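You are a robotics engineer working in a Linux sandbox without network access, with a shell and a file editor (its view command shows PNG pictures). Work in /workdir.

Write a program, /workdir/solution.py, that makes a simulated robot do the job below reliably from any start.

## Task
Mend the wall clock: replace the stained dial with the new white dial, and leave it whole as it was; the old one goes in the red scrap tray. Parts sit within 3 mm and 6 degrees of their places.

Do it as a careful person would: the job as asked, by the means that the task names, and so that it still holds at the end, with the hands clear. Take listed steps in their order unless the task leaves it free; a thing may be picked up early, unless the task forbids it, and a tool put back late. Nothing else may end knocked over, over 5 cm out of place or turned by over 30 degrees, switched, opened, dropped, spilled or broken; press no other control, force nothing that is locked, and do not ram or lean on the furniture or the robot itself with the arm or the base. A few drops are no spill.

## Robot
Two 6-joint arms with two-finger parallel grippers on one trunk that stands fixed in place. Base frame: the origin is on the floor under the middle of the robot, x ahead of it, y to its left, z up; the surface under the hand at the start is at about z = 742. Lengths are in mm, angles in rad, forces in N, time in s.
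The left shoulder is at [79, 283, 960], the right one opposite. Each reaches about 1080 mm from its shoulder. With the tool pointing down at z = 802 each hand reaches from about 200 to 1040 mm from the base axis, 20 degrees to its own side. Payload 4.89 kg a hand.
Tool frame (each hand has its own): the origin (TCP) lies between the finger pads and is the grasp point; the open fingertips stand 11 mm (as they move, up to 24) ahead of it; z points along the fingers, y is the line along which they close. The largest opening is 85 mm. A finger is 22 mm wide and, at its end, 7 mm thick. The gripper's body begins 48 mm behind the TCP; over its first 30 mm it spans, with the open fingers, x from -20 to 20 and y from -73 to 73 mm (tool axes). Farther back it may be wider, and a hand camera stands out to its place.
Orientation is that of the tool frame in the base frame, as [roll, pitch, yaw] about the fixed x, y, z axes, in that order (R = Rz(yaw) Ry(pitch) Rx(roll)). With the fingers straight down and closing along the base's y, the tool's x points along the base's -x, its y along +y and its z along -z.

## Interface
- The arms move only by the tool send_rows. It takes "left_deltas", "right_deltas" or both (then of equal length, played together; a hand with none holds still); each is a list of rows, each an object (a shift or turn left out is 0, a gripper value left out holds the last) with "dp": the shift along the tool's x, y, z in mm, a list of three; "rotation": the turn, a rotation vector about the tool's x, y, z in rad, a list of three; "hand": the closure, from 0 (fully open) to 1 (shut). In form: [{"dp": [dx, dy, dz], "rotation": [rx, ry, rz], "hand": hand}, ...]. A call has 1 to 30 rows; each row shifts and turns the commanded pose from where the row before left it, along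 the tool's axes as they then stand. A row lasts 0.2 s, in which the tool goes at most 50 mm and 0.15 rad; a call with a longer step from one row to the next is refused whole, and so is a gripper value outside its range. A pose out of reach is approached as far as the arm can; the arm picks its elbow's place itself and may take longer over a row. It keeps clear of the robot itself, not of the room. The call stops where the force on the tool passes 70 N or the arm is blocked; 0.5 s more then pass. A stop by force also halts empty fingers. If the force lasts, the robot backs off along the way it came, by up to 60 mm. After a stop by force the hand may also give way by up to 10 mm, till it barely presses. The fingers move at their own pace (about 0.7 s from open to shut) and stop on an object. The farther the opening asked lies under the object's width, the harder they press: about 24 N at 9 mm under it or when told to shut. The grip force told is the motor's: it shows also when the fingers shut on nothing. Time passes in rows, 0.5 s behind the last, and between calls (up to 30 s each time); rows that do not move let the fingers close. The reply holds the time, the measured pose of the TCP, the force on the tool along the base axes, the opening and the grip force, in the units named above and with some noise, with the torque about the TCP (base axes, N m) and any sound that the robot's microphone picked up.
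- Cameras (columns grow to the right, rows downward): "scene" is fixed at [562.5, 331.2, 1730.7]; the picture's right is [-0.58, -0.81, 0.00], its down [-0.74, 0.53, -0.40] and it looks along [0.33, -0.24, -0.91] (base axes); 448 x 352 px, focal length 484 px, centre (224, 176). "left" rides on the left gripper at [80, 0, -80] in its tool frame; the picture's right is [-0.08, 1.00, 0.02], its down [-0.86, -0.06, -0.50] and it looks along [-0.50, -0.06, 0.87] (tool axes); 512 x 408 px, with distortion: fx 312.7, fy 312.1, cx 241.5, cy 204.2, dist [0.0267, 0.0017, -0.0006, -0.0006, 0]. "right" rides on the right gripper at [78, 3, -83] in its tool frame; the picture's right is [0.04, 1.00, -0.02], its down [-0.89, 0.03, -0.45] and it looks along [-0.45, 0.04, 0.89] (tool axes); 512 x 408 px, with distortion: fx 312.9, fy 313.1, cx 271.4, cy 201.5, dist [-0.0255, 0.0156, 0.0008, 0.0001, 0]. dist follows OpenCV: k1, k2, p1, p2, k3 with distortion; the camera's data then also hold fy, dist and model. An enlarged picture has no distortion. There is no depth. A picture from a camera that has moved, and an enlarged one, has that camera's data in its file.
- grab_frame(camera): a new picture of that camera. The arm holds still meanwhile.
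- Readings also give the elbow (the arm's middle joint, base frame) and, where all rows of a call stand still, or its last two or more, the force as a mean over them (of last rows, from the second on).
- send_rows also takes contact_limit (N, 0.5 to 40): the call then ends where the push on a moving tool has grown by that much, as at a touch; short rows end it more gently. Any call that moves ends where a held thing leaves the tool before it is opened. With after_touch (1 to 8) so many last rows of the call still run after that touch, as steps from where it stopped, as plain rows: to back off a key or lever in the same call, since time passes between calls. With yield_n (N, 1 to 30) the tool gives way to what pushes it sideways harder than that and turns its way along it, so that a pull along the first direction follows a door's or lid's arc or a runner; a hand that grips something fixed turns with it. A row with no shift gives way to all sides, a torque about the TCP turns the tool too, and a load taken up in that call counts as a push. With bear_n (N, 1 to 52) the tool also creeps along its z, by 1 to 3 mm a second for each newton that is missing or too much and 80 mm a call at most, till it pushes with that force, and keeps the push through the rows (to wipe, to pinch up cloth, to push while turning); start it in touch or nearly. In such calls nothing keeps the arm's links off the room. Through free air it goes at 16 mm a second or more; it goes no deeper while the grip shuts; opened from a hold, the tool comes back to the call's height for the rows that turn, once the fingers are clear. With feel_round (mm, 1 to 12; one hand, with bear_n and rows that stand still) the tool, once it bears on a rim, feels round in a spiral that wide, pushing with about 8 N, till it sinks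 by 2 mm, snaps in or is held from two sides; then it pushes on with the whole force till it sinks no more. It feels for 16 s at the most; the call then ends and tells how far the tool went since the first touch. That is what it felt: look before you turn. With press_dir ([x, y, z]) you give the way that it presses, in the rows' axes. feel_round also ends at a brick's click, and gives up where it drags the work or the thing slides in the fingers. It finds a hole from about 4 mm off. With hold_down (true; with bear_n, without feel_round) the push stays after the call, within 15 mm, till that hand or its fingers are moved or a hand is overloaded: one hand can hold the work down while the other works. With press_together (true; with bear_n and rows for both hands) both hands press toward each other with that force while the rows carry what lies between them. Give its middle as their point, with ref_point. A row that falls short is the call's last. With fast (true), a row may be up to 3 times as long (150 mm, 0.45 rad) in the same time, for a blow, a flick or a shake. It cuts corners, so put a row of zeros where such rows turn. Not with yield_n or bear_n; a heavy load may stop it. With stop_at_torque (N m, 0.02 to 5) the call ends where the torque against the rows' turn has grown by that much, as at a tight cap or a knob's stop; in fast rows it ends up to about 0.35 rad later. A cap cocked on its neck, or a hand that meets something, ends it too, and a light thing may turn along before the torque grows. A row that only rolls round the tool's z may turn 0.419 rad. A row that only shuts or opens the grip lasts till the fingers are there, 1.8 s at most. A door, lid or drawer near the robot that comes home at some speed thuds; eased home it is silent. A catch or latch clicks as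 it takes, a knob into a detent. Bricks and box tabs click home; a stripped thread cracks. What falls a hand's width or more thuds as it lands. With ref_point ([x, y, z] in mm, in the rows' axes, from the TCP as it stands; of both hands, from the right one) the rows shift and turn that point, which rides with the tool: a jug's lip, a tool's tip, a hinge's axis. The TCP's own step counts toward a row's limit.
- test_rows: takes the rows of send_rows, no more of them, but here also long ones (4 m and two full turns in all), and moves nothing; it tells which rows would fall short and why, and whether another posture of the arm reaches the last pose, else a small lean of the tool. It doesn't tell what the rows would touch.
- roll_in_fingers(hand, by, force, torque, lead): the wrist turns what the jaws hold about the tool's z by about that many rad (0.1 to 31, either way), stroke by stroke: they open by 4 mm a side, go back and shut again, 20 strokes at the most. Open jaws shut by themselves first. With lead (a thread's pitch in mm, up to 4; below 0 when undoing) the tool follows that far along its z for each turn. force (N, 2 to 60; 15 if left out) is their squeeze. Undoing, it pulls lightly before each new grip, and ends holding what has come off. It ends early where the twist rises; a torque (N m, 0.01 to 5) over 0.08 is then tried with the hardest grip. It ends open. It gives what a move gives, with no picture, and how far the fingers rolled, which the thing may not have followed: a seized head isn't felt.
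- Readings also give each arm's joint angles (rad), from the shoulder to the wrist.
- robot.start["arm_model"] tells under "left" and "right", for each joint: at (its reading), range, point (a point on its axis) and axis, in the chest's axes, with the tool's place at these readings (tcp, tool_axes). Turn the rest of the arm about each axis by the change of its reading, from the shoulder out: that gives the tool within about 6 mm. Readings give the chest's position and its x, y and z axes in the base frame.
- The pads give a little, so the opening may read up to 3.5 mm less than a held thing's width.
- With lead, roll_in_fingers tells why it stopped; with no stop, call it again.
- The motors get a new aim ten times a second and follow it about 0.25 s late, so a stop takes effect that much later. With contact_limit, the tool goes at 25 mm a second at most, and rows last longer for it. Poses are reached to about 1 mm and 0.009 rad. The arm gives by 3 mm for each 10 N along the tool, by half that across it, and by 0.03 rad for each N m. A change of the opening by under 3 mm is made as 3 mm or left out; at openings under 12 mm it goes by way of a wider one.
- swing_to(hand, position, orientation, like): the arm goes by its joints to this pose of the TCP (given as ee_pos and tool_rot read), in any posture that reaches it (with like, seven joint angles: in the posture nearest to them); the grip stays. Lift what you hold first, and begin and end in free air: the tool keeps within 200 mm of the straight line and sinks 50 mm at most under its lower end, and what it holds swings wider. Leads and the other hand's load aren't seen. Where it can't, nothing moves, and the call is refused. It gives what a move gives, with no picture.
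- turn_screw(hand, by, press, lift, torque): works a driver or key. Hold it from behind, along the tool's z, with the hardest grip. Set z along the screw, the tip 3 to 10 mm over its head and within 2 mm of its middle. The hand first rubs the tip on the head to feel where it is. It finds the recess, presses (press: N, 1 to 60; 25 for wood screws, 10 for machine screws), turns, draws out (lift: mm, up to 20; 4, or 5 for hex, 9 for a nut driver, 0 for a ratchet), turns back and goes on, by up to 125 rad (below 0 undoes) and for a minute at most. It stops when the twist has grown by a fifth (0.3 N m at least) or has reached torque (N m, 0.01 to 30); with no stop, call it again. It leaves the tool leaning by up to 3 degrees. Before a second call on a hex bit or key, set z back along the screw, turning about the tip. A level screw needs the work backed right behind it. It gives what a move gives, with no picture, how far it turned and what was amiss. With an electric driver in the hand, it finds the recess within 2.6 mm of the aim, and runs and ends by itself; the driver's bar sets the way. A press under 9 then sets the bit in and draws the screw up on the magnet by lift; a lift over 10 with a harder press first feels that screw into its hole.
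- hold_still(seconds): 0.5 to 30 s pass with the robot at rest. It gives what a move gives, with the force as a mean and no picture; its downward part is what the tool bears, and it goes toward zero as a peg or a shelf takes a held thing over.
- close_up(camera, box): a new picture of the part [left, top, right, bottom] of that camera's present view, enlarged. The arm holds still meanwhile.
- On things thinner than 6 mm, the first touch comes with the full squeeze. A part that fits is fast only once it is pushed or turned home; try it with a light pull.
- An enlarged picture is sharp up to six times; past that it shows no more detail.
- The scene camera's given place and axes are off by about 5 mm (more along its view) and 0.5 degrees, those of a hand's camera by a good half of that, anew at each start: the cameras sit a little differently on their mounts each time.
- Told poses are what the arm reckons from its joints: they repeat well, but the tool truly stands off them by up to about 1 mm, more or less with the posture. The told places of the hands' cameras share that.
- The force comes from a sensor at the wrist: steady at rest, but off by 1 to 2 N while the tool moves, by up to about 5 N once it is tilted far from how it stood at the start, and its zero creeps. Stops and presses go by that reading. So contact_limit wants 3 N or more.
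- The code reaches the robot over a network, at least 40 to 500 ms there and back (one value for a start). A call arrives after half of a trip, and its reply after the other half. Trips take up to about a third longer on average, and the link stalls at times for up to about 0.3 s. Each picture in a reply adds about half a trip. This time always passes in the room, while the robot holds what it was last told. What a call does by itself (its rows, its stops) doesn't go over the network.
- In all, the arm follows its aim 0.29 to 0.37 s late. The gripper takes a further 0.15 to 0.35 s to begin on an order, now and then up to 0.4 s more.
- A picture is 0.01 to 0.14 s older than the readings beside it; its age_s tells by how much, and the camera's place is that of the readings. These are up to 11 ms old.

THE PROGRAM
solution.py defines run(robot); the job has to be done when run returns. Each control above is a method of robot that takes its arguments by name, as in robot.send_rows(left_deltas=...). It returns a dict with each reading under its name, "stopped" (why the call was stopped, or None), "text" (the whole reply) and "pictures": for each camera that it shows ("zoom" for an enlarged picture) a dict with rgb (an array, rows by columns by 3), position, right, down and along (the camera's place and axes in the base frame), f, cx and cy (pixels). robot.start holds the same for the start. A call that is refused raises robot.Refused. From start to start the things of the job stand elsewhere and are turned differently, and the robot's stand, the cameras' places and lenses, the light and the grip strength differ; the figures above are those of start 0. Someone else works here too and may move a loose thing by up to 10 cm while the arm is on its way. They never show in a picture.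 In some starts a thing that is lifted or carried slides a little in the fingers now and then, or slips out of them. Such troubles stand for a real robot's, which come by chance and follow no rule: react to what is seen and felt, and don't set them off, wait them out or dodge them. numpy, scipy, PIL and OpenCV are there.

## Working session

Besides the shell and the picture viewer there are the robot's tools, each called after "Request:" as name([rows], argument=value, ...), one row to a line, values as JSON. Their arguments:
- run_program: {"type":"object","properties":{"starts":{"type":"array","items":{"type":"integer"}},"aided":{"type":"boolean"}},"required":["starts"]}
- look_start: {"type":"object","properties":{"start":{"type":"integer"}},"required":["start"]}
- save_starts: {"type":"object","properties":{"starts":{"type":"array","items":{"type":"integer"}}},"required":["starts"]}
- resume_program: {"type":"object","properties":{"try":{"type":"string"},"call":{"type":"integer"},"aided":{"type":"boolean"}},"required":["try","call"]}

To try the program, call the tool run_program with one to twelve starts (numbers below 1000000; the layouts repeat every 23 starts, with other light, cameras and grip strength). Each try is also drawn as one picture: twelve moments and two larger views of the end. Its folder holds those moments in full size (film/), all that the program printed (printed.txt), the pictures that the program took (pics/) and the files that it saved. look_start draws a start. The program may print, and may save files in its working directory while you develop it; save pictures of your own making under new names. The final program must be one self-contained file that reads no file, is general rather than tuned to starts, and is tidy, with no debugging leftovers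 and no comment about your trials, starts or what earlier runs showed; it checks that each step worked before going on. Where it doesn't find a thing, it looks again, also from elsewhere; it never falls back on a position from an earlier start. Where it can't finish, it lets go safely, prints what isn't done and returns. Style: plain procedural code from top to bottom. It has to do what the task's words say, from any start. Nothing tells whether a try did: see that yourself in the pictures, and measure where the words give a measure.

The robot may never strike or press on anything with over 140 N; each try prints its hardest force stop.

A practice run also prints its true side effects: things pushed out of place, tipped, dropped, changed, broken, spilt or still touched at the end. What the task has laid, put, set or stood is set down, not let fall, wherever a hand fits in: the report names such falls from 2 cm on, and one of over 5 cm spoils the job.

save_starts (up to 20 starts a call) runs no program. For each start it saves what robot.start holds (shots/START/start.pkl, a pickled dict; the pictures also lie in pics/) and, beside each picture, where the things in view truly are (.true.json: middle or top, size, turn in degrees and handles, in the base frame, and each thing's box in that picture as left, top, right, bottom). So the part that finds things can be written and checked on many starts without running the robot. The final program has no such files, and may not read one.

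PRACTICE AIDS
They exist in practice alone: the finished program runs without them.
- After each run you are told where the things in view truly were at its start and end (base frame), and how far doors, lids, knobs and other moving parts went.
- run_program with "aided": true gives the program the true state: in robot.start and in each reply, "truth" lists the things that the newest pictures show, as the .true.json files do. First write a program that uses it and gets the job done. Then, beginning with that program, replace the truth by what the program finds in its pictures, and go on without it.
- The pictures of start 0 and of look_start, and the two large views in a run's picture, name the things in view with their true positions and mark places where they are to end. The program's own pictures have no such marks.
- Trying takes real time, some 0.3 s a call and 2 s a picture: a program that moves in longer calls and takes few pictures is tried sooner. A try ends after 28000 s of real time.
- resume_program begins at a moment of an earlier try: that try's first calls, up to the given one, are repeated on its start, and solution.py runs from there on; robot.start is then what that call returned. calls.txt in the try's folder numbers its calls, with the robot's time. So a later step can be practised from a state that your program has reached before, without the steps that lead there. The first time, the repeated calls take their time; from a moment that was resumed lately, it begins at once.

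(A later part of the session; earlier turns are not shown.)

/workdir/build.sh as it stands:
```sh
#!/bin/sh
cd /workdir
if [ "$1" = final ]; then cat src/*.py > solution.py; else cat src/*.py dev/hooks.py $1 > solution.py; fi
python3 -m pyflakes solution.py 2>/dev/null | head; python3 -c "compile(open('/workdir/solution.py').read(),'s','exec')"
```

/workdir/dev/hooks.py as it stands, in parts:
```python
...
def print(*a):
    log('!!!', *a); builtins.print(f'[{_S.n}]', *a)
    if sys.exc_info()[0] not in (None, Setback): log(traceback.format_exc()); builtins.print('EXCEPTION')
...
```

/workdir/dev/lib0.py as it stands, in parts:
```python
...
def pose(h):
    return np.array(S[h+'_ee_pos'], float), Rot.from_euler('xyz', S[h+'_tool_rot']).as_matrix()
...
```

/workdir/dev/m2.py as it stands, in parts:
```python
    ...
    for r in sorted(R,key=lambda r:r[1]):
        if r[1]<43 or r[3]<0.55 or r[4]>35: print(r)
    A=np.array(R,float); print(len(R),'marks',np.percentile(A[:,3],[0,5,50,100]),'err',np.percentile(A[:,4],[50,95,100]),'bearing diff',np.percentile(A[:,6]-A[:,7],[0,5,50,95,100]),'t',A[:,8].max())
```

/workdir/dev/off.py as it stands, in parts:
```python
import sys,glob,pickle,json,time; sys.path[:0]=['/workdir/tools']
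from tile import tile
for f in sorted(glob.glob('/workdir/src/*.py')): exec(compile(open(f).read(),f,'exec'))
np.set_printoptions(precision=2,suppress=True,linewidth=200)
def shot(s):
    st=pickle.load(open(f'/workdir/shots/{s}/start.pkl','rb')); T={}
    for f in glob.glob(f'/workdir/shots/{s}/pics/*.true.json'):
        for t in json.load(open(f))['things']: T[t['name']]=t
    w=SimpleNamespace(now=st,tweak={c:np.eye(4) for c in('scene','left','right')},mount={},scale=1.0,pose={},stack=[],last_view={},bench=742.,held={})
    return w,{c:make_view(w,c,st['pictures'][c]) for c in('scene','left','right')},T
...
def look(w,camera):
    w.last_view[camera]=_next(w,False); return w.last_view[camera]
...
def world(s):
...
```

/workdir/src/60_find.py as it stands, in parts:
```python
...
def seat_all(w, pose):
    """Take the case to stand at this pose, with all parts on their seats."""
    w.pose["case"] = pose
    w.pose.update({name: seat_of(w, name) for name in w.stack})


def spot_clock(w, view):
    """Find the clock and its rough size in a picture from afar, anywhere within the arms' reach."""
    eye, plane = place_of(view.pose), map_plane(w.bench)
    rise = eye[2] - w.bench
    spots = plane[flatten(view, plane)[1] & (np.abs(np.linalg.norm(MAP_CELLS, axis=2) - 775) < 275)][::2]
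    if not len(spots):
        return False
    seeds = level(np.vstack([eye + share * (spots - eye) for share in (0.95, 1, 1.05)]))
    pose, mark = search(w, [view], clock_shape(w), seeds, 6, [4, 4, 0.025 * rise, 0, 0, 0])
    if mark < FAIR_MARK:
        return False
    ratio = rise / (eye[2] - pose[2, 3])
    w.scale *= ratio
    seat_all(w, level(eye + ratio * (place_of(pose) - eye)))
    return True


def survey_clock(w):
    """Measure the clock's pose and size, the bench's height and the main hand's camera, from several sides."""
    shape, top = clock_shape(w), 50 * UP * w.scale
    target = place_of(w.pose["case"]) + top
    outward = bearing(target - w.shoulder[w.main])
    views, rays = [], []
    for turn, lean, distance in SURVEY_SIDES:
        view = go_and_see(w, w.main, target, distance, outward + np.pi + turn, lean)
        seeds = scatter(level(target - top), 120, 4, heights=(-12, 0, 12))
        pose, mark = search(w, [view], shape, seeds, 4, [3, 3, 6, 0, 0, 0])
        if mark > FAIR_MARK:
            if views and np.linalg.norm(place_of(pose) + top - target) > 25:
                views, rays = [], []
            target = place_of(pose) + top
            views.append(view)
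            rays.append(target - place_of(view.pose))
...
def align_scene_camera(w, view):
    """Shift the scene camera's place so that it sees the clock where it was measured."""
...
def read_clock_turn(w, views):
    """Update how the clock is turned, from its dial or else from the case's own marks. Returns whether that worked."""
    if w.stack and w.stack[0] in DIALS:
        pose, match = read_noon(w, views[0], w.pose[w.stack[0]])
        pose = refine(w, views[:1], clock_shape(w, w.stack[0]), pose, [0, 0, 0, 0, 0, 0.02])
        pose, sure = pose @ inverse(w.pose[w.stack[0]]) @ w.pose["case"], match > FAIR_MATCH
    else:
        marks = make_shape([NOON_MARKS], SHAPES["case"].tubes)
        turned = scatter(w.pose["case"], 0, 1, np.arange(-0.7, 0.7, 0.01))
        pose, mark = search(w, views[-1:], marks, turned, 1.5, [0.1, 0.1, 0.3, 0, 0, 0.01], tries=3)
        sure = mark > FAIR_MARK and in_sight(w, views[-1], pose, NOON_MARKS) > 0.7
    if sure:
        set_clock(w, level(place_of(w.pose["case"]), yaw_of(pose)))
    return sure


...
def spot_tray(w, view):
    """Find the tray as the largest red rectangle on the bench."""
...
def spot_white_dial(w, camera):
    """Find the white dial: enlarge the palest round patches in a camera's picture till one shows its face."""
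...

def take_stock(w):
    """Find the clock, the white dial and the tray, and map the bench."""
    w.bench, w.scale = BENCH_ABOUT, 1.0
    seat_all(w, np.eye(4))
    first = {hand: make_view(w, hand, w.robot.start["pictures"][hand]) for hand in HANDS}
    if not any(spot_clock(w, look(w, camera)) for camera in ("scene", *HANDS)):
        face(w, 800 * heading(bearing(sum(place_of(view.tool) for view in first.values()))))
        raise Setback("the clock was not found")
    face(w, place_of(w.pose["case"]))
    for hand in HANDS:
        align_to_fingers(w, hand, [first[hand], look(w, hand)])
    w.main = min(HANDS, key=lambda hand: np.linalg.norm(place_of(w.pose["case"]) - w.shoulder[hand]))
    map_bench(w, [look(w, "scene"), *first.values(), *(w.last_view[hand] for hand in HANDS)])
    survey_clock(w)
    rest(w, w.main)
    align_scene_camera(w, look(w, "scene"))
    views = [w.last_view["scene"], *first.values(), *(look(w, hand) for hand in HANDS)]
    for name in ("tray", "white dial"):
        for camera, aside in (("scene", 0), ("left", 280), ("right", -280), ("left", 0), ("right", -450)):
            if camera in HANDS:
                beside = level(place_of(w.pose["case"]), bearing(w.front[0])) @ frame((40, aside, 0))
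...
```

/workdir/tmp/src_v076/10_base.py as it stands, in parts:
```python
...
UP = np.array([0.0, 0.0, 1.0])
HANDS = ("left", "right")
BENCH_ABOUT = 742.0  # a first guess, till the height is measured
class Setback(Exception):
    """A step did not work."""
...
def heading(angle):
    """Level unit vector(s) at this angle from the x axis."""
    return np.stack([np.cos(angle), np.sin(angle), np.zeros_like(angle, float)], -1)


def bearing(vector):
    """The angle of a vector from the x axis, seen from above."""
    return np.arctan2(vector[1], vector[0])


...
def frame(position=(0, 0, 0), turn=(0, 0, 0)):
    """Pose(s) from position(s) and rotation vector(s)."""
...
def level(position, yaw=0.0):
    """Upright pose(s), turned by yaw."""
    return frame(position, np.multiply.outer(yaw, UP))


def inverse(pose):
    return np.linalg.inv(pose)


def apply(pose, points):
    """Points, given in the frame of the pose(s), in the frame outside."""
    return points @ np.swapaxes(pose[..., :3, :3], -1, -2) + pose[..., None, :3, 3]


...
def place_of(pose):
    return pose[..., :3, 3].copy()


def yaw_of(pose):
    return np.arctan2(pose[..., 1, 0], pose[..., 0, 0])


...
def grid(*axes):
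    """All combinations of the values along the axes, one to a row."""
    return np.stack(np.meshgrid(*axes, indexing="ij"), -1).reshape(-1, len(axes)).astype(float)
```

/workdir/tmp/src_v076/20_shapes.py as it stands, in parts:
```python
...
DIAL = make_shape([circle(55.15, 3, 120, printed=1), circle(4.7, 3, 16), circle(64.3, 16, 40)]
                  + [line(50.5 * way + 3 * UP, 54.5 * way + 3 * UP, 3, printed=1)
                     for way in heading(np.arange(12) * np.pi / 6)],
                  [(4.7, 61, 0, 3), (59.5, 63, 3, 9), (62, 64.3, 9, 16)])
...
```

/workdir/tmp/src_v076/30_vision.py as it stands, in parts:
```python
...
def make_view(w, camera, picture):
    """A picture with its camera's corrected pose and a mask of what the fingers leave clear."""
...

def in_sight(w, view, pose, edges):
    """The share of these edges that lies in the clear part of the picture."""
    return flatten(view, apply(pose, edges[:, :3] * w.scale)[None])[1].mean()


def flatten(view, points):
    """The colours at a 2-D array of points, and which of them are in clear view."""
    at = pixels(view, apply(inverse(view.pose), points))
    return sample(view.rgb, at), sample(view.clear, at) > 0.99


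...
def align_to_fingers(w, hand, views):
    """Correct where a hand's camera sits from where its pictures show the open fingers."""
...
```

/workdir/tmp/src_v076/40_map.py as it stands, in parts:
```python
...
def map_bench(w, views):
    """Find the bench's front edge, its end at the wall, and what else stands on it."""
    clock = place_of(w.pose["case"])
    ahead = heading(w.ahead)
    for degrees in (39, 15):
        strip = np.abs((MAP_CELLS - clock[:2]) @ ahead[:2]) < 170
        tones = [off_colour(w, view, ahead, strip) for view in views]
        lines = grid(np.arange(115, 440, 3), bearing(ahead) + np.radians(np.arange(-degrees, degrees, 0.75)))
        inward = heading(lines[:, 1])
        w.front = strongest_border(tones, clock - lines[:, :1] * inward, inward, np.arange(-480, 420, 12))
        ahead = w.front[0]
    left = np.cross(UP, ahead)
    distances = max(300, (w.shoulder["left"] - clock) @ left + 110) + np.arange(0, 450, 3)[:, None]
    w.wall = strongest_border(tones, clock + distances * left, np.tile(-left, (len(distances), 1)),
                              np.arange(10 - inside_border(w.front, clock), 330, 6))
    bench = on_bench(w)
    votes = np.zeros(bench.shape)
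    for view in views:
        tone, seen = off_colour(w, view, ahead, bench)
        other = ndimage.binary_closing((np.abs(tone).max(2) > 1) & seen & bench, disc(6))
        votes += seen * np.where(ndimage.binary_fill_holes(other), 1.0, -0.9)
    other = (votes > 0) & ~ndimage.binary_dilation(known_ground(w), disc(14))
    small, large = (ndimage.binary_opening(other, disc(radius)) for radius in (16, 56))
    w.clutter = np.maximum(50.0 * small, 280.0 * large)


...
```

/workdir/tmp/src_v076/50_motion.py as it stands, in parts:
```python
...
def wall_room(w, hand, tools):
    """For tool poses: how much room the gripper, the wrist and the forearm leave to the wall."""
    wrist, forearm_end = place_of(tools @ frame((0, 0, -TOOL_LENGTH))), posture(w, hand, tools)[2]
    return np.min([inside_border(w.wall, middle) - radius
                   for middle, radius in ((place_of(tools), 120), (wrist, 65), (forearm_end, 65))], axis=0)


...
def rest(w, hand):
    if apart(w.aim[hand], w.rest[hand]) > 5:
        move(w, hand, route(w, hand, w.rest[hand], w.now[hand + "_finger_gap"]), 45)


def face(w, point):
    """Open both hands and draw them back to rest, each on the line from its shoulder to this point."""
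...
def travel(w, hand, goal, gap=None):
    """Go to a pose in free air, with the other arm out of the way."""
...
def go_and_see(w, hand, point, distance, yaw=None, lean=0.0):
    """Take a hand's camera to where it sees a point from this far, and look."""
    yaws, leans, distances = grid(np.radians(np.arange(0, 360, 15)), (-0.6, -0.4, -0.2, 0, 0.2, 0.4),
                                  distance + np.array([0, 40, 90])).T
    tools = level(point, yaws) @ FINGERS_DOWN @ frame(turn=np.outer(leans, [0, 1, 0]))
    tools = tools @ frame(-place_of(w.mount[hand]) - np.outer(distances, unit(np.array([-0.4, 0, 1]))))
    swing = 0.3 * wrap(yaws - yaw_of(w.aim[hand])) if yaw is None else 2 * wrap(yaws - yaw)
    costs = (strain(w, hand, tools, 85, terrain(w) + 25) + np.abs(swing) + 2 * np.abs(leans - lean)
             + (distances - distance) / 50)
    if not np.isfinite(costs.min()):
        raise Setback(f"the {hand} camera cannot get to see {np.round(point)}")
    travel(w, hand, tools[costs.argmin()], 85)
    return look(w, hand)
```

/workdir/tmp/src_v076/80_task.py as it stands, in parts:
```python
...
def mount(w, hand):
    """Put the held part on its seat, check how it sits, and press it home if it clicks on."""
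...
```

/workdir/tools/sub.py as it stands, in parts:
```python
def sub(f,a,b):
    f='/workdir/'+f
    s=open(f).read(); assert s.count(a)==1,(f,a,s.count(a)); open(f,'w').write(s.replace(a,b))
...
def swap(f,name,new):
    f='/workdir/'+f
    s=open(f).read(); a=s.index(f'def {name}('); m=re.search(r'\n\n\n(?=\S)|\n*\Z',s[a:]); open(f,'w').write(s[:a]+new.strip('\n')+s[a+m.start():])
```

View /workdir/tmp/a.png

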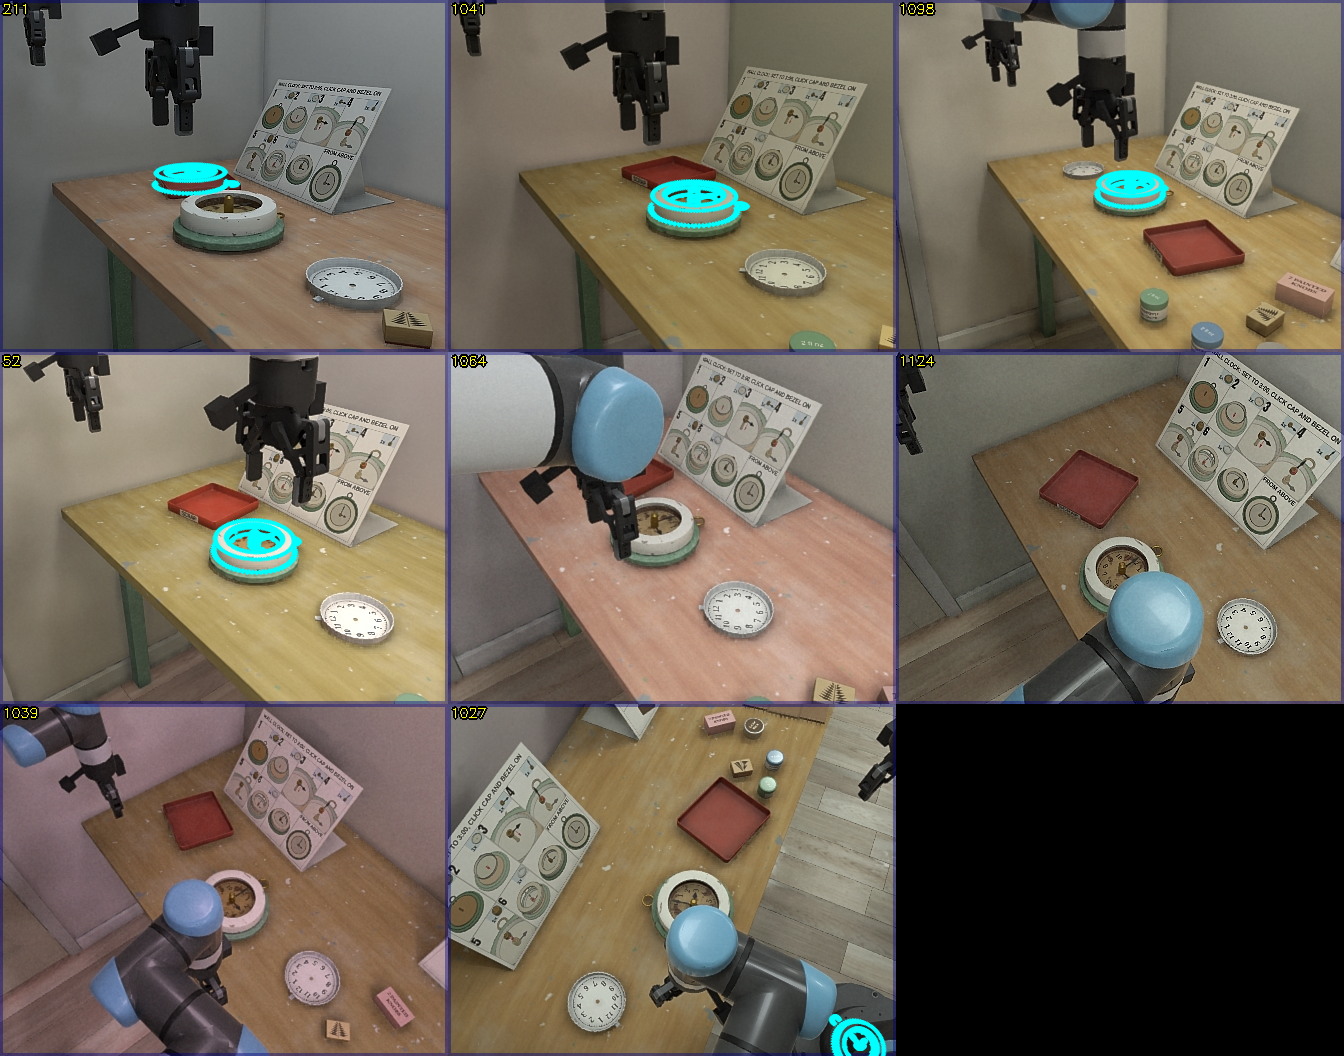

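```bash
cd /workdir && python3 - <<'E'
import sys,glob; sys.path.insert(0,'/workdir/tools')
from sub import *
def where(n): return [f[9:] for f in glob.glob('/workdir/src/*.py') if f'def {n}(' in open(f).read()][0]
sub('src/60_find.py','[4, 4, 0.025 * rise, 0, 0, 0])','[4, 4, 0.025 * rise, 0, 0, 0], tries=24)')
swap('src/60_find.py','take_stock','''
def find_clock(w, first):
    """Find the clock roughly. After a setback the arms are drawn back first, and the cameras take turns."""
    w.bench, w.scale = BENCH_ABOUT, 1.0
    seat_all(w, np.eye(4))
    ahead = 820 * heading(bearing(sum(place_of(view.tool) for view in first.values()))) + w.bench * UP
    if w.setbacks:
        face(w, ahead)
    view = overview(w, "right", ahead, w.ahead) if w.setbacks in (2, 4, 6, 8) else look(w, "scene")
    if not spot_clock(w, view):
        raise Setback("the clock was not found")


def find_tray_and_dial(w):
    """Find the tray and the white dial, on either side of the clock. Returns the pictures that the hands took."""
    along_bench = level(place_of(w.pose["case"]), bearing(w.front[0]))
    views, tray, dial = [], False, False
    for camera, aside in (("scene", 0), ("left", 280), ("right", -280), (w.main, 0), ("right", -450)):
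        if camera in HANDS:
            views.append(overview(w, camera, place_of(along_bench @ frame((70, aside, 0))), yaw_of(along_bench)))
        elif is_low(w.last_view[camera]):
            continue
        tray, dial = tray or spot_tray(w, w.last_view[camera]), dial or spot_white_dial(w, camera)
        if tray and dial:
            return views
    raise Setback(f"the {'white dial' if tray else 'tray'} was not found")


def take_stock(w):
    """Find the clock, the white dial and the tray, and map the bench."""
    first = {hand: make_view(w, hand, w.robot.start["pictures"][hand]) for hand in HANDS}
    find_clock(w, first)
    face(w, place_of(w.pose["case"]))
    for hand in HANDS:
        align_to_fingers(w, hand, [first[hand], look(w, hand)])
    w.main = min(HANDS, key=lambda hand: np.linalg.norm(place_of(w.pose["case"]) - w.shoulder[hand]))
    map_bench(w, [look(w, "scene"), *first.values(), *(w.last_view[hand] for hand in HANDS)])
    survey_clock(w)
    rest(w, w.main)
    align_scene_camera(w, look(w, "scene"))
    views = [w.last_view["scene"], *first.values(), *(look(w, hand) for hand in HANDS)]
    map_bench(w, views + find_tray_and_dial(w))
    w.stock_taken = True
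''')
sub(where('go_and_see'),'''    travel(w, hand, tools[costs.argmin()], 85)
    return look(w, hand)
''','''    travel(w, hand, tools[costs.argmin()], 85)
    return look(w, hand)


def overview(w, hand, point, ahead):
    """Look down on a point from high above; after a setback, from a little elsewhere."""
    shift = 70 * heading(2.4 * w.setbacks) * (w.setbacks > 0)
    return go_and_see(w, hand, point + shift, 480, ahead + np.pi, -0.4)
''')
sub(where('in_sight'),'''def in_sight(''','''def is_low(view):
    """Whether a camera looks more along the bench than down on it, so that things hide much of it."""
    return view.pose[2, 2] > -0.7


def in_sight(''')
sub(where('map_bench'),'''np.where(ndimage.binary_fill_holes(other), 1.0, -0.9)''','''np.where(ndimage.binary_fill_holes(other), 1.0, -0.9) * (0.5 if is_low(view) else 1)''')
E
cat > dev/m4.py <<'E'
import sys; sys.path.insert(0,'/workdir/dev')
import off
from off import *
def fake_travel(w,hand,goal,gap=None): w.goal=goal
def fake_look(w,hand):
    p=dict(w.robot.start['pictures'][hand]); c=w.goal@w.mount[hand]
    p.update(position=c[:3,3],right=c[:3,0],down=c[:3,1],along=c[:3,2]); return make_view(w,hand,p)
off.travel=fake_travel; off.look=fake_look
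for s in list(range(23)):
    w=world(s); _,_,T=shot(s); tr=T['scrap']; tp=level((*(tr.get('centre') or tr['top'])[:2],w.bench),np.radians(tr['yaw'])); size=np.sort(w.tray_size)[::-1] if 'tray' in w.pose else np.array([190,170.])
    A=level(place_of(w.pose['case']),bearing(w.front[0])); out=[]
    for cam,aside in (("left", 280), ("right", -280), (w.main, 0)):
        v=overview(w,cam,place_of(A@frame((70,aside,0))),yaw_of(A))
        a=flatten(v,apply(tp,grid(np.linspace(-.5,.5,21)*size[0],np.linspace(-.5,.5,21)*size[1],[20]))[None])[1].mean()
        out.append(f"t{a:.2f} d{in_sight(w,v,w.pose['white dial'],DIAL.edges):.2f} z{v.pose[2,2]:.2f} w{wall_room(w,cam,w.goal):.0f}")
    print(s,apply(inverse(A),place_of(tp)[None])[0,:2].round(),apply(inverse(A),place_of(w.pose['white dial'])[None])[0,:2].round(),' | '.join(out))
E
python3 dev/m4.py 2>&1 | tail -25; sed -i 's/r\[1\]<43 or r\[3\]<0.55/r[1]<30 or r[3]<0.44/' dev/m2.py; timeout 500 python3 dev/m2.py 2>&1 | tail -14
```

```text
0 [ 63. 259.] [  33. -225.] t1.00 d0.00 z-0.75 w42 | t0.00 d1.00 z-0.65 w680 | t0.89 d1.00 z-0.60 w290
1 [ -23. -319.] [ 17. 336.] t0.00 d1.00 z-0.66 w78 | t1.00 d0.00 z-0.72 w696 | t0.22 d0.61 z-0.66 w312
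2 [ 60. 299.] [  -4. -231.] t1.00 d0.00 z-0.61 w42 | t0.00 d1.00 z-0.69 w660 | t0.93 d0.96 z-0.69 w380
3 [ 69. 296.] [ -13. -249.] t1.00 d0.00 z-0.66 w78 | t0.00 d1.00 z-0.61 w689 | t0.92 d1.00 z-0.66 w313
4 [109. 322.] [  33. -290.] t1.00 d0.00 z-0.73 w40 | t0.00 d1.00 z-0.69 w682 | t0.83 d1.00 z-0.73 w280
5 [ 50. 263.] [ 199. -203.] t1.00 d0.00 z-0.67 w90 | t0.00 d1.00 z-0.69 w654 | t1.00 d1.00 z-0.67 w254
6 [ 80. 257.] [   9. -270.] t1.00 d0.00 z-0.65 w94 | t0.04 d1.00 z-0.69 w658 | t0.92 d1.00 z-0.65 w265
7 [ 51. 240.] [  99. -269.] t1.00 d0.00 z-0.62 w71 | t0.00 d1.00 z-0.71 w624 | t0.75 d1.00 z-0.62 w238
8 [ 43. 288.] [  77. -275.] t1.00 d0.00 z-0.60 w95 | t0.00 d1.00 z-0.68 w693 | t0.76 d1.00 z-0.60 w320
9 [109. 229.] [  90. -205.] t1.00 d0.00 z-0.66 w129 | t0.00 d1.00 z-0.72 w739 | t1.00 d1.00 z-0.66 w361
10 [ 84. 287.] [ 206. -237.] t1.00 d0.99 z-0.71 w105 | t0.00 d1.00 z-0.62 w716 | t0.94 d1.00 z-0.71 w329
11 [-29. 244.] [ -52. -273.] t1.00 d0.00 z-0.61 w67 | t0.00 d1.00 z-0.72 w656 | t0.88 d0.40 z-0.61 w281
12 [ 82. 266.] [   9. -256.] t1.00 d0.00 z-0.69 w68 | t0.14 d1.00 z-0.69 w628 | t1.00 d0.89 z-0.69 w348
13 [ 59. 294.] [ -40. -212.] t1.00 d0.00 z-0.72 w77 | t0.00 d1.00 z-0.63 w692 | t0.97 d0.98 z-0.72 w322
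14 [ 26. 266.] [ 145. -272.] t1.00 d0.00 z-0.66 w46 | t0.00 d1.00 z-0.66 w658 | t0.57 d1.00 z-0.66 w378
15 [  17. -266.] [117. 287.] t0.00 d1.00 z-0.78 w62 | t1.00 d0.00 z-0.66 w648 | t0.82 d1.00 z-0.64 w250
16 [ 73. 282.] [ 137. -235.] t1.00 d0.00 z-0.71 w102 | t0.00 d1.00 z-0.70 w691 | t1.00 d1.00 z-0.70 w411
17 [  -5. -292.] [-24. 262.] t0.00 d1.00 z-0.68 w91 | t1.00 d0.00 z-0.71 w655 | t0.81 d1.00 z-0.71 w375
18 [ 95. 273.] [  63. -266.] t1.00 d0.00 z-0.70 w97 | t0.00 d1.00 z-0.66 w653 | t1.00 d1.00 z-0.66 w373
19 [  6. 235.] [-142. -299.] t1.00 d0.00 z-0.71 w93 | t0.00 d0.61 z-0.60 w648 | t0.88 d0.30 z-0.60 w368
20 [ 67. 262.] [ 160. -236.] t1.00 d0.00 z-0.69 w115 | t0.00 d1.00 z-0.65 w726 | t1.00 d1.00 z-0.69 w342
21 [ 19. 244.] [  52. -247.] t1.00 d0.00 z-0.61 w82 | t0.00 d1.00 z-0.72 w641 | t0.68 d1.00 z-0.61 w257
22 [-30. 321.] [ -93. -251.] t1.00 d0.00 z-0.68 w56 | t0.00 d1.00 z-0.72 w691 | t0.61 d0.43 z-0.68 w298
(211, 14, True, 0.53, 8, -0.003, 0.15, 0.3, 1.6)
(1041, 18, True, 0.48, 24, -0.005, 0.15, 0.24, 1.6)
(1098, 21, True, 0.46, 7, 0.042, -0.09, -0.17, 1.6)
(52, 28, True, 0.51, 19, -0.009, 0.15, 0.16, 1.6)
(1064, 38, False, 0.41, 812, 0.017, 0.15, 0.17, 1.6)
(1018, 46, True, 0.42, 17, -0.012, 0.15, 0.28, 1.6)
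(1124, 55, False, 0.38, 773, 0.057, 0.31, 0.37, 1.6)
(1039, 57, False, 0.39, 850, -0.063, 0.15, 0.26, 1.7)
(1027, 68, False, 0.4, 724, 0.0, 0.51, 0.42, 1.6)
230 marks [0.38 0.47 0.53 0.69] err [  7.  17. 850.] bearing diff [-0.2  -0.16 -0.08  0.07  0.14] t 2.2
```

```bash
cd /workdir && sed -i 's/480, ahead + np.pi, -0.4)/480, ahead + np.pi, 0.4)/' src/*.py && sed -i 's/w{wall_room(w,cam,w.goal):.0f}/w{wall_room(w,cam,w.goal):.0f} x{apply(inverse(A),place_of(w.goal)[None])[0,0]:.0f} h{w.goal[2,3]-w.bench:.0f}/' dev/m4.py && python3 dev/m4.py 2>&1 | tail -25 | sed 's/\[.*\]//'
```

```text
0  t1.00 d0.00 z-0.86 w43 x-27 h364 | t0.00 d1.00 z-0.89 w681 x-30 h361 | t0.89 d1.00 z-0.75 w291 x-98 h338
1  t0.00 d1.00 z-0.90 w75 x-30 h358 | t1.00 d0.00 z-0.84 w698 x-97 h338 | t0.25 d0.64 z-0.79 w315 x-99 h331
2  t1.00 d0.00 z-0.76 w43 x-102 h336 | t0.00 d1.00 z-0.91 w666 x-31 h358 | t0.95 d0.97 z-0.82 w383 x-100 h331
3  t1.00 d0.00 z-0.90 w75 x-26 h365 | t0.00 d1.00 z-0.76 w690 x-97 h332 | t0.93 d1.00 z-0.80 w316 x-96 h338
4  t1.00 d0.00 z-0.94 w60 x-30 h362 | t0.00 d1.00 z-0.82 w690 x-102 h337 | t0.83 d1.00 z-0.85 w293 x-99 h334
5  t1.00 d0.00 z-0.97 w50 x46 h376 | t0.00 d1.00 z-0.91 w670 x-30 h359 | t1.00 d0.77 z-0.91 w282 x-27 h363
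6  t1.00 d0.00 z-0.89 w39 x-31 h362 | t0.01 d1.00 z-0.92 w669 x-32 h360 | t0.95 d1.00 z-0.89 w286 x-31 h362
7  t1.00 d0.00 z-0.76 w49 x-89 h334 | t0.00 d1.00 z-0.84 w626 x-97 h332 | t0.75 d1.00 z-0.76 w243 x-93 h334
8  t1.00 d0.00 z-0.87 w86 x-28 h359 | t0.00 d1.00 z-0.91 w694 x-23 h359 | t0.80 d1.00 z-0.87 w326 x-28 h359
9  t1.00 d0.00 z-0.97 w91 x46 h374 | t0.00 d1.00 z-0.94 w726 x-24 h363 | t0.99 d1.00 z-0.90 w344 x-28 h361
10  t1.00 d0.58 z-0.98 w82 x49 h375 | t0.00 d1.00 z-0.77 w715 x-98 h331 | t0.93 d0.77 z-0.98 w327 x49 h375
11  t0.96 d0.00 z-0.87 w50 x-25 h361 | t0.00 d1.00 z-0.84 w656 x-101 h333 | t0.95 d0.58 z-0.87 w284 x-25 h361
12  t1.00 d0.00 z-0.82 w52 x-90 h334 | t0.11 d1.00 z-0.91 w641 x-26 h359 | t1.00 d0.96 z-0.82 w354 x-95 h332
13  t1.00 d0.00 z-0.93 w66 x-31 h360 | t0.00 d1.00 z-0.88 w686 x-28 h358 | t0.98 d1.00 z-0.85 w318 x-100 h333
14  t1.00 d0.00 z-0.90 w42 x-33 h363 | t0.00 d1.00 z-0.97 w666 x50 h374 | t0.59 d1.00 z-0.80 w381 x-94 h337
15  t0.00 d1.00 z-1.00 w57 x120 h370 | t1.00 d0.00 z-0.79 w650 x-103 h335 | t0.94 d1.00 z-1.00 w275 x121 h370
16  t1.00 d0.00 z-0.84 w92 x-91 h334 | t0.00 d1.00 z-1.00 w676 x118 h373 | t1.00 d1.00 z-0.92 w404 x-31 h362
17  t0.00 d1.00 z-0.81 w73 x-96 h334 | t1.00 d0.00 z-0.93 w664 x-32 h360 | t0.84 d1.00 z-0.83 w380 x-101 h332
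18  t1.00 d0.00 z-0.83 w81 x-97 h338 | t0.00 d1.00 z-0.90 w666 x-33 h367 | t1.00 d1.00 z-0.79 w379 x-103 h339
19  t1.00 d0.00 z-0.71 w93 x-147 h293 | t0.00 d0.59 z-0.95 w639 x48 h370 | t0.93 d0.33 z-0.86 w362 x-25 h358
20  t1.00 d0.00 z-0.98 w74 x50 h371 | t0.00 d1.00 z-0.89 w713 x-31 h362 | t1.00 d1.00 z-0.92 w326 x-23 h360
21  t1.00 d0.00 z-0.76 w51 x-86 h333 | t0.00 d1.00 z-0.84 w635 x-102 h337 | t0.70 d1.00 z-0.87 w241 x-25 h359
22  t1.00 d0.00 z-0.91 w53 x-31 h360 | t0.00 d1.00 z-0.84 w691 x-104 h336 | t0.66 d0.57 z-0.81 w299 x-100 h333
```

```bash
cd /workdir && cat > dev/blind.py <<'E'

_spot_clock2, _is_low2, _B = spot_clock, is_low, SimpleNamespace(on=False)
def spot_clock(w, view):
    hb = bearing(sum(np.array(w.robot.start[h + '_ee_pos']) for h in HANDS))
    _B.on = abs(hb) > 0.435
    if _B.on and view is w.last_view.get('scene'): return False
    return _spot_clock2(w, view)
def is_low(view):
    return _is_low2(view) or (_B.on and not hasattr(view, 'tool'))
E
./build.sh dev/blind.py
```

```text
(no output)
```

Request:
run_program(starts=[211,1041,1098,1064,1027,1124,15,19], aided=true)

```text
start 211: the program ran to its end; ended at 588 s after 302 calls; force stops 0; side effects: none; picture: runs/084_start211/film.png
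truly, at the start (base frame, mm): clock case middle [856.0, 131.0, 772.0], turned -82.0 degrees; white dial middle [905.0, -155.0, 747.0], turned 100.0 degrees; hour hand middle [843.0, 115.0, 781.0], turned -172.0 degrees; minute hand middle [864.0, 132.0, 792.0], turned -82.0 degrees; brass hand cap middle [841.0, 129.0, 806.0], turned -82.0 degrees; cream bezel middle [841.0, 129.0, 783.0], turned -82.0 degrees; stained dial middle [845.0, 129.0, 781.0], turned -82.0 degrees; scrap top [909.0, 462.0, 743.0], turned -98.0 degrees; green paint sample middle [749.0, -346.0, 760.0], turned -74.0 degrees; fern stamp middle [882.0, -287.0, 751.0], turned -39.0 degrees
truly, at the end (base frame, mm): clock case middle [855.0, 131.0, 772.0], turned -82.0 degrees; white dial middle [844.0, 130.0, 781.0], turned -82.0 degrees; hour hand middle [842.0, 115.0, 781.0], turned -172.0 degrees; minute hand middle [863.0, 133.0, 792.0], turned -82.0 degrees; brass hand cap middle [840.0, 129.0, 806.0], turned -81.0 degrees; cream bezel middle [840.0, 129.0, 783.0], turned -83.0 degrees; stained dial middle [916.0, 476.0, 751.0], turned -58.0 degrees; scrap top [909.0, 462.0, 743.0], turned -98.0 degrees
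truly, parts that move: brown carton left top flap turns from 90 (shut) to 0 (open) degrees: 0 at the start, 0 to 0 on the way, 0 at the end; brown carton left wall turns from 90 (shut) to 0 (open) degrees: 2 at the start, 2 to 2 on the way, 2 at the end; brown carton front top flap turns from 90 (shut) to 0 (open) degrees: 0 at the start, 0 to 0 on the way, 0 at the end
[300] The clock is mended and the stained dial lies in the tray.

start 1041: the program ran to its end; ended at 502 s after 271 calls; force stops 0; side effects: none; picture: runs/084_start1041/film.png
truly, at the start (base frame, mm): clock case middle [817.0, 121.0, 763.0], turned -94.0 degrees; white dial middle [831.0, -143.0, 739.0], turned 54.0 degrees; hour hand middle [802.0, 109.0, 771.0], turned 176.0 degrees; minute hand middle [825.0, 121.0, 781.0], turned -94.0 degrees; brass hand cap middle [803.0, 122.0, 794.0], turned -94.0 degrees; cream bezel middle [803.0, 122.0, 773.0], turned -94.0 degrees; stained dial middle [807.0, 122.0, 771.0], turned -94.0 degrees; scrap top [861.0, 385.0, 736.0], turned -76.0 degrees; green paint sample middle [725.0, -343.0, 752.0], turned -35.0 degrees; fern stamp middle [848.0, -369.0, 744.0], turned -51.0 degrees
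truly, at the end (base frame, mm): clock case middle [817.0, 121.0, 763.0], turned -94.0 degrees; white dial middle [808.0, 122.0, 771.0], turned -93.0 degrees; hour hand middle [802.0, 109.0, 771.0], turned 177.0 degrees; minute hand middle [825.0, 122.0, 781.0], turned -93.0 degrees; brass hand cap middle [803.0, 122.0, 794.0], turned -93.0 degrees; cream bezel middle [803.0, 122.0, 773.0], turned -94.0 degrees; stained dial middle [859.0, 396.0, 744.0], turned -65.0 degrees; scrap top [861.0, 385.0, 736.0], turned -76.0 degrees
truly, parts that move: brown carton left bottom flap turns from 90 (shut) to 0 (open) degrees: 0 at the start, 0 to 0 on the way, 0 at the end
[269] The clock is mended and the stained dial lies in the tray.

start 1098: the program ran to its end; ended at 690 s after 306 calls; force stops 0; side effects: none; picture: runs/084_start1098/film.png
truly, at the start (base frame, mm): clock case middle [867.0, -81.0, 767.0], turned -111.0 degrees; white dial middle [880.0, 191.0, 744.0], turned 12.0 degrees; hour hand middle [849.0, -88.0, 775.0], turned 159.0 degrees; minute hand middle [875.0, -84.0, 785.0], turned -111.0 degrees; brass hand cap middle [854.0, -76.0, 798.0], turned -111.0 degrees; cream bezel middle [854.0, -76.0, 777.0], turned -111.0 degrees; stained dial middle [858.0, -77.0, 775.0], turned -111.0 degrees; scrap top [793.0, -362.0, 740.0], turned -110.0 degrees; green paint sample middle [576.0, -478.0, 756.0], turned -77.0 degrees; blue paint sample middle [578.0, -600.0, 756.0], turned -85.0 degrees; red scrap tray middle [793.0, -362.0, 748.0], turned -110.0 degrees; fern stamp middle [704.0, -619.0, 749.0], turned 2.0 degrees; dark wax puck middle [630.0, -688.0, 750.0], turned 61.0 degrees
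truly, at the end (base frame, mm): clock case middle [866.0, -83.0, 767.0], turned -112.0 degrees; white dial middle [857.0, -80.0, 775.0], turned -113.0 degrees; hour hand middle [848.0, -90.0, 775.0], turned 157.0 degrees; minute hand middle [873.0, -86.0, 785.0], turned -112.0 degrees; brass hand cap middle [852.0, -78.0, 798.0], turned -110.0 degrees; cream bezel middle [852.0, -78.0, 777.0], turned -114.0 degrees; stained dial middle [792.0, -371.0, 747.0], turned -130.0 degrees; scrap top [793.0, -362.0, 740.0], turned -110.0 degrees; green paint sample middle [576.0, -478.0, 756.0], turned -77.0 degrees
[161] Setback: the white dial does not sit true
[304] The clock is mended and the stained dial lies in the tray.

start 1064: the program ran to its end; ended at 605 s after 339 calls; force stops 0; side effects: none; picture: runs/084_start1064/film.png
truly, at the start (base frame, mm): clock case middle [817.0, 121.0, 763.0], turned -94.0 degrees; white dial middle [831.0, -143.0, 739.0], turned 54.0 degrees; hour hand middle [802.0, 109.0, 771.0], turned 176.0 degrees; minute hand middle [825.0, 121.0, 781.0], turned -94.0 degrees; brass hand cap middle [803.0, 122.0, 794.0], turned -94.0 degrees; cream bezel middle [803.0, 122.0, 773.0], turned -94.0 degrees; stained dial middle [807.0, 122.0, 771.0], turned -94.0 degrees; scrap top [861.0, 385.0, 736.0], turned -76.0 degrees; green paint sample middle [725.0, -343.0, 752.0], turned -35.0 degrees; fern stamp middle [848.0, -369.0, 744.0], turned -51.0 degrees; blue paint sample middle [691.0, -482.0, 752.0], turned -107.0 degrees
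truly, at the end (base frame, mm): clock case middle [815.0, 124.0, 763.0], turned -92.0 degrees; white dial middle [805.0, 125.0, 771.0], turned -92.0 degrees; hour hand middle [800.0, 111.0, 771.0], turned 178.0 degrees; minute hand middle [823.0, 124.0, 781.0], turned -92.0 degrees; brass hand cap middle [801.0, 124.0, 794.0], turned -87.0 degrees; cream bezel middle [801.0, 124.0, 773.0], turned -93.0 degrees; stained dial middle [857.0, 396.0, 744.0], turned -66.0 degrees; scrap top [861.0, 385.0, 736.0], turned -76.0 degrees
[1] Setback: the clock was not found
[185] Setback: the fingers missed the hour hand
[230] Setback: stopped in row 7 (left hand): the held thing left the tool; the commanded pose is now the measured one
[337] The clock is mended and the stained dial lies in the tray.

start 1027: the program ran to its end; ended at 567 s after 298 calls; force stops 0; side effects: none; picture: runs/084_start1027/film.png
truly, at the start (base frame, mm): clock case middle [642.0, 364.0, 772.0], turned -46.0 degrees; white dial middle [573.0, 659.0, 748.0], turned 99.0 degrees; hour hand middle [641.0, 344.0, 780.0], turned -136.0 degrees; minute hand middle [648.0, 369.0, 790.0], turned -46.0 degrees; brass hand cap middle [632.0, 354.0, 803.0], turned -46.0 degrees; cream bezel middle [632.0, 354.0, 782.0], turned -46.0 degrees; stained dial middle [635.0, 357.0, 780.0], turned -46.0 degrees; scrap top [789.0, 138.0, 744.0], turned -76.0 degrees; green paint sample middle [797.0, -15.0, 759.0], turned -3.0 degrees; red scrap tray middle [789.0, 138.0, 753.0], turned -76.0 degrees; blue paint sample middle [855.0, -88.0, 759.0], turned -112.0 degrees
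truly, at the end (base frame, mm): clock case middle [641.0, 367.0, 772.0], turned -46.0 degrees; white dial middle [634.0, 360.0, 780.0], turned -46.0 degrees; hour hand middle [641.0, 347.0, 780.0], turned -135.0 degrees; minute hand middle [647.0, 372.0, 790.0], turned -45.0 degrees; brass hand cap middle [631.0, 357.0, 803.0], turned -50.0 degrees; cream bezel middle [631.0, 357.0, 782.0], turned -46.0 degrees; stained dial middle [790.0, 144.0, 752.0], turned -57.0 degrees; scrap top [789.0, 138.0, 744.0], turned -76.0 degrees
truly, parts that move: brown carton left wall turns from 90 (shut) to 0 (open) degrees: 2 at the start, 2 to 2 on the way, 2 at the end; brown carton left top flap turns from 90 (shut) to 0 (open) degrees: 0 at the start, 0 to 0 on the way, 0 at the end
[19] Setback: the clock was not seen well from near
[296] The clock is mended and the stained dial lies in the tray.

start 1124: the program ran to its end; ended at 549 s after 279 calls; force stops 0; side effects: none; picture: runs/084_start1124/film.png
truly, at the start (base frame, mm): clock case middle [750.0, 239.0, 777.0], turned -73.0 degrees; white dial middle [929.0, 29.0, 755.0], turned 95.0 degrees; hour hand middle [741.0, 223.0, 785.0], turned -163.0 degrees; minute hand middle [758.0, 242.0, 794.0], turned -73.0 degrees; brass hand cap middle [737.0, 235.0, 807.0], turned -73.0 degrees; cream bezel middle [737.0, 235.0, 787.0], turned -73.0 degrees; stained dial middle [741.0, 237.0, 785.0], turned -73.0 degrees; scrap top [760.0, 506.0, 751.0], turned -55.0 degrees; green paint sample middle [713.0, -279.0, 767.0], turned -116.0 degrees; fern stamp middle [852.0, -248.0, 760.0], turned 60.0 degrees; blue paint sample middle [752.0, -339.0, 767.0], turned -67.0 degrees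; dark wax puck middle [869.0, -349.0, 760.0], turned -47.0 degrees
truly, at the end (base frame, mm): clock case middle [748.0, 239.0, 777.0], turned -73.0 degrees; white dial middle [739.0, 236.0, 785.0], turned -72.0 degrees; hour hand middle [739.0, 223.0, 785.0], turned -162.0 degrees; minute hand middle [756.0, 242.0, 794.0], turned -72.0 degrees; brass hand cap middle [735.0, 235.0, 807.0], turned -71.0 degrees; cream bezel middle [735.0, 235.0, 787.0], turned -75.0 degrees; stained dial middle [753.0, 510.0, 759.0], turned -55.0 degrees; scrap top [760.0, 506.0, 751.0], turned -55.0 degrees
truly, parts that move: brown carton left bottom flap turns from 90 (shut) to 0 (open) degrees: 0 at the start, 0 to 0 on the way, 0 at the end; brown carton left wall turns from 90 (shut) to 0 (open) degrees: 2 at the start, 2 to 2 on the way, 2 at the end
[1] Setback: the clock was not found
[277] The clock is mended and the stained dial lies in the tray.

start 15: the program ran to its end; ended at 589 s after 286 calls; force stops 0; side effects: none; picture: runs/084_start15/film.png
truly, at the start (base frame, mm): clock case middle [642.0, 364.0, 772.0], turned -46.0 degrees; white dial middle [573.0, 659.0, 748.0], turned 99.0 degrees; hour hand middle [641.0, 344.0, 780.0], turned -136.0 degrees; minute hand middle [648.0, 369.0, 790.0], turned -46.0 degrees; brass hand cap middle [632.0, 354.0, 803.0], turned -46.0 degrees; cream bezel middle [632.0, 354.0, 782.0], turned -46.0 degrees; stained dial middle [635.0, 357.0, 780.0], turned -46.0 degrees; scrap top [789.0, 138.0, 744.0], turned -76.0 degrees; green paint sample middle [797.0, -15.0, 759.0], turned -3.0 degrees; red scrap tray middle [789.0, 138.0, 753.0], turned -76.0 degrees; blue paint sample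 middle [855.0, -88.0, 759.0], turned -112.0 degrees; fern stamp middle [889.0, 0.0, 753.0], turned 67.0 degrees
truly, at the end (base frame, mm): clock case middle [642.0, 363.0, 772.0], turned -46.0 degrees; white dial middle [635.0, 355.0, 780.0], turned -46.0 degrees; hour hand middle [641.0, 344.0, 780.0], turned -136.0 degrees; minute hand middle [648.0, 368.0, 790.0], turned -46.0 degrees; brass hand cap middle [632.0, 353.0, 803.0], turned -53.0 degrees; cream bezel middle [632.0, 353.0, 782.0], turned -47.0 degrees; stained dial middle [792.0, 147.0, 752.0], turned -57.0 degrees; scrap top [789.0, 138.0, 744.0], turned -76.0 degrees
truly, parts that move: brown carton left wall turns from 90 (shut) to 0 (open) degrees: 2 at the start, 2 to 2 on the way, 2 at the end; brown carton left top flap turns from 90 (shut) to 0 (open) degrees: 0 at the start, 0 to 0 on the way, 0 at the end
[1] Setback: the clock was not found
[4] Setback: the clock was not found
[284] The clock is mended and the stained dial lies in the tray.

start 19: the program ran to its end; ended at 573 s after 323 calls; force stops 0; side effects: none; picture: runs/084_start19/film.png
truly, at the start (base frame, mm): clock case middle [775.0, -415.0, 772.0], turned -127.0 degrees; white dial middle [485.0, -578.0, 746.0], turned -31.0 degrees; hour hand middle [754.0, -417.0, 781.0], turned 143.0 degrees; minute hand middle [782.0, -420.0, 791.0], turned -127.0 degrees; brass hand cap middle [763.0, -406.0, 805.0], turned -127.0 degrees; cream bezel middle [763.0, -406.0, 783.0], turned -127.0 degrees; stained dial middle [767.0, -408.0, 781.0], turned -127.0 degrees; scrap top [895.0, -211.0, 742.0], turned -105.0 degrees; fern stamp middle [418.0, -778.0, 750.0], turned 11.0 degrees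; dark wax puck middle [368.0, -924.0, 752.0], turned -100.0 degrees
truly, at the end (base frame, mm): clock case middle [777.0, -418.0, 772.0], turned -127.0 degrees; white dial middle [768.0, -411.0, 781.0], turned -126.0 degrees; hour hand middle [755.0, -421.0, 781.0], turned 144.0 degrees; minute hand middle [784.0, -423.0, 791.0], turned -126.0 degrees; brass hand cap middle [764.0, -409.0, 807.0], turned -127.0 degrees; cream bezel middle [764.0, -409.0, 783.0], turned -126.0 degrees; stained dial middle [899.0, -206.0, 750.0], turned -145.0 degrees; scrap top [895.0, -211.0, 742.0], turned -105.0 degrees
[1] Setback: the clock was not found
[4] Setback: the clock was not found
[47] Setback: the white dial was not found
[50] Setback: the clock was not found
[321] The clock is mended and the stained dial lies in the tray.
```

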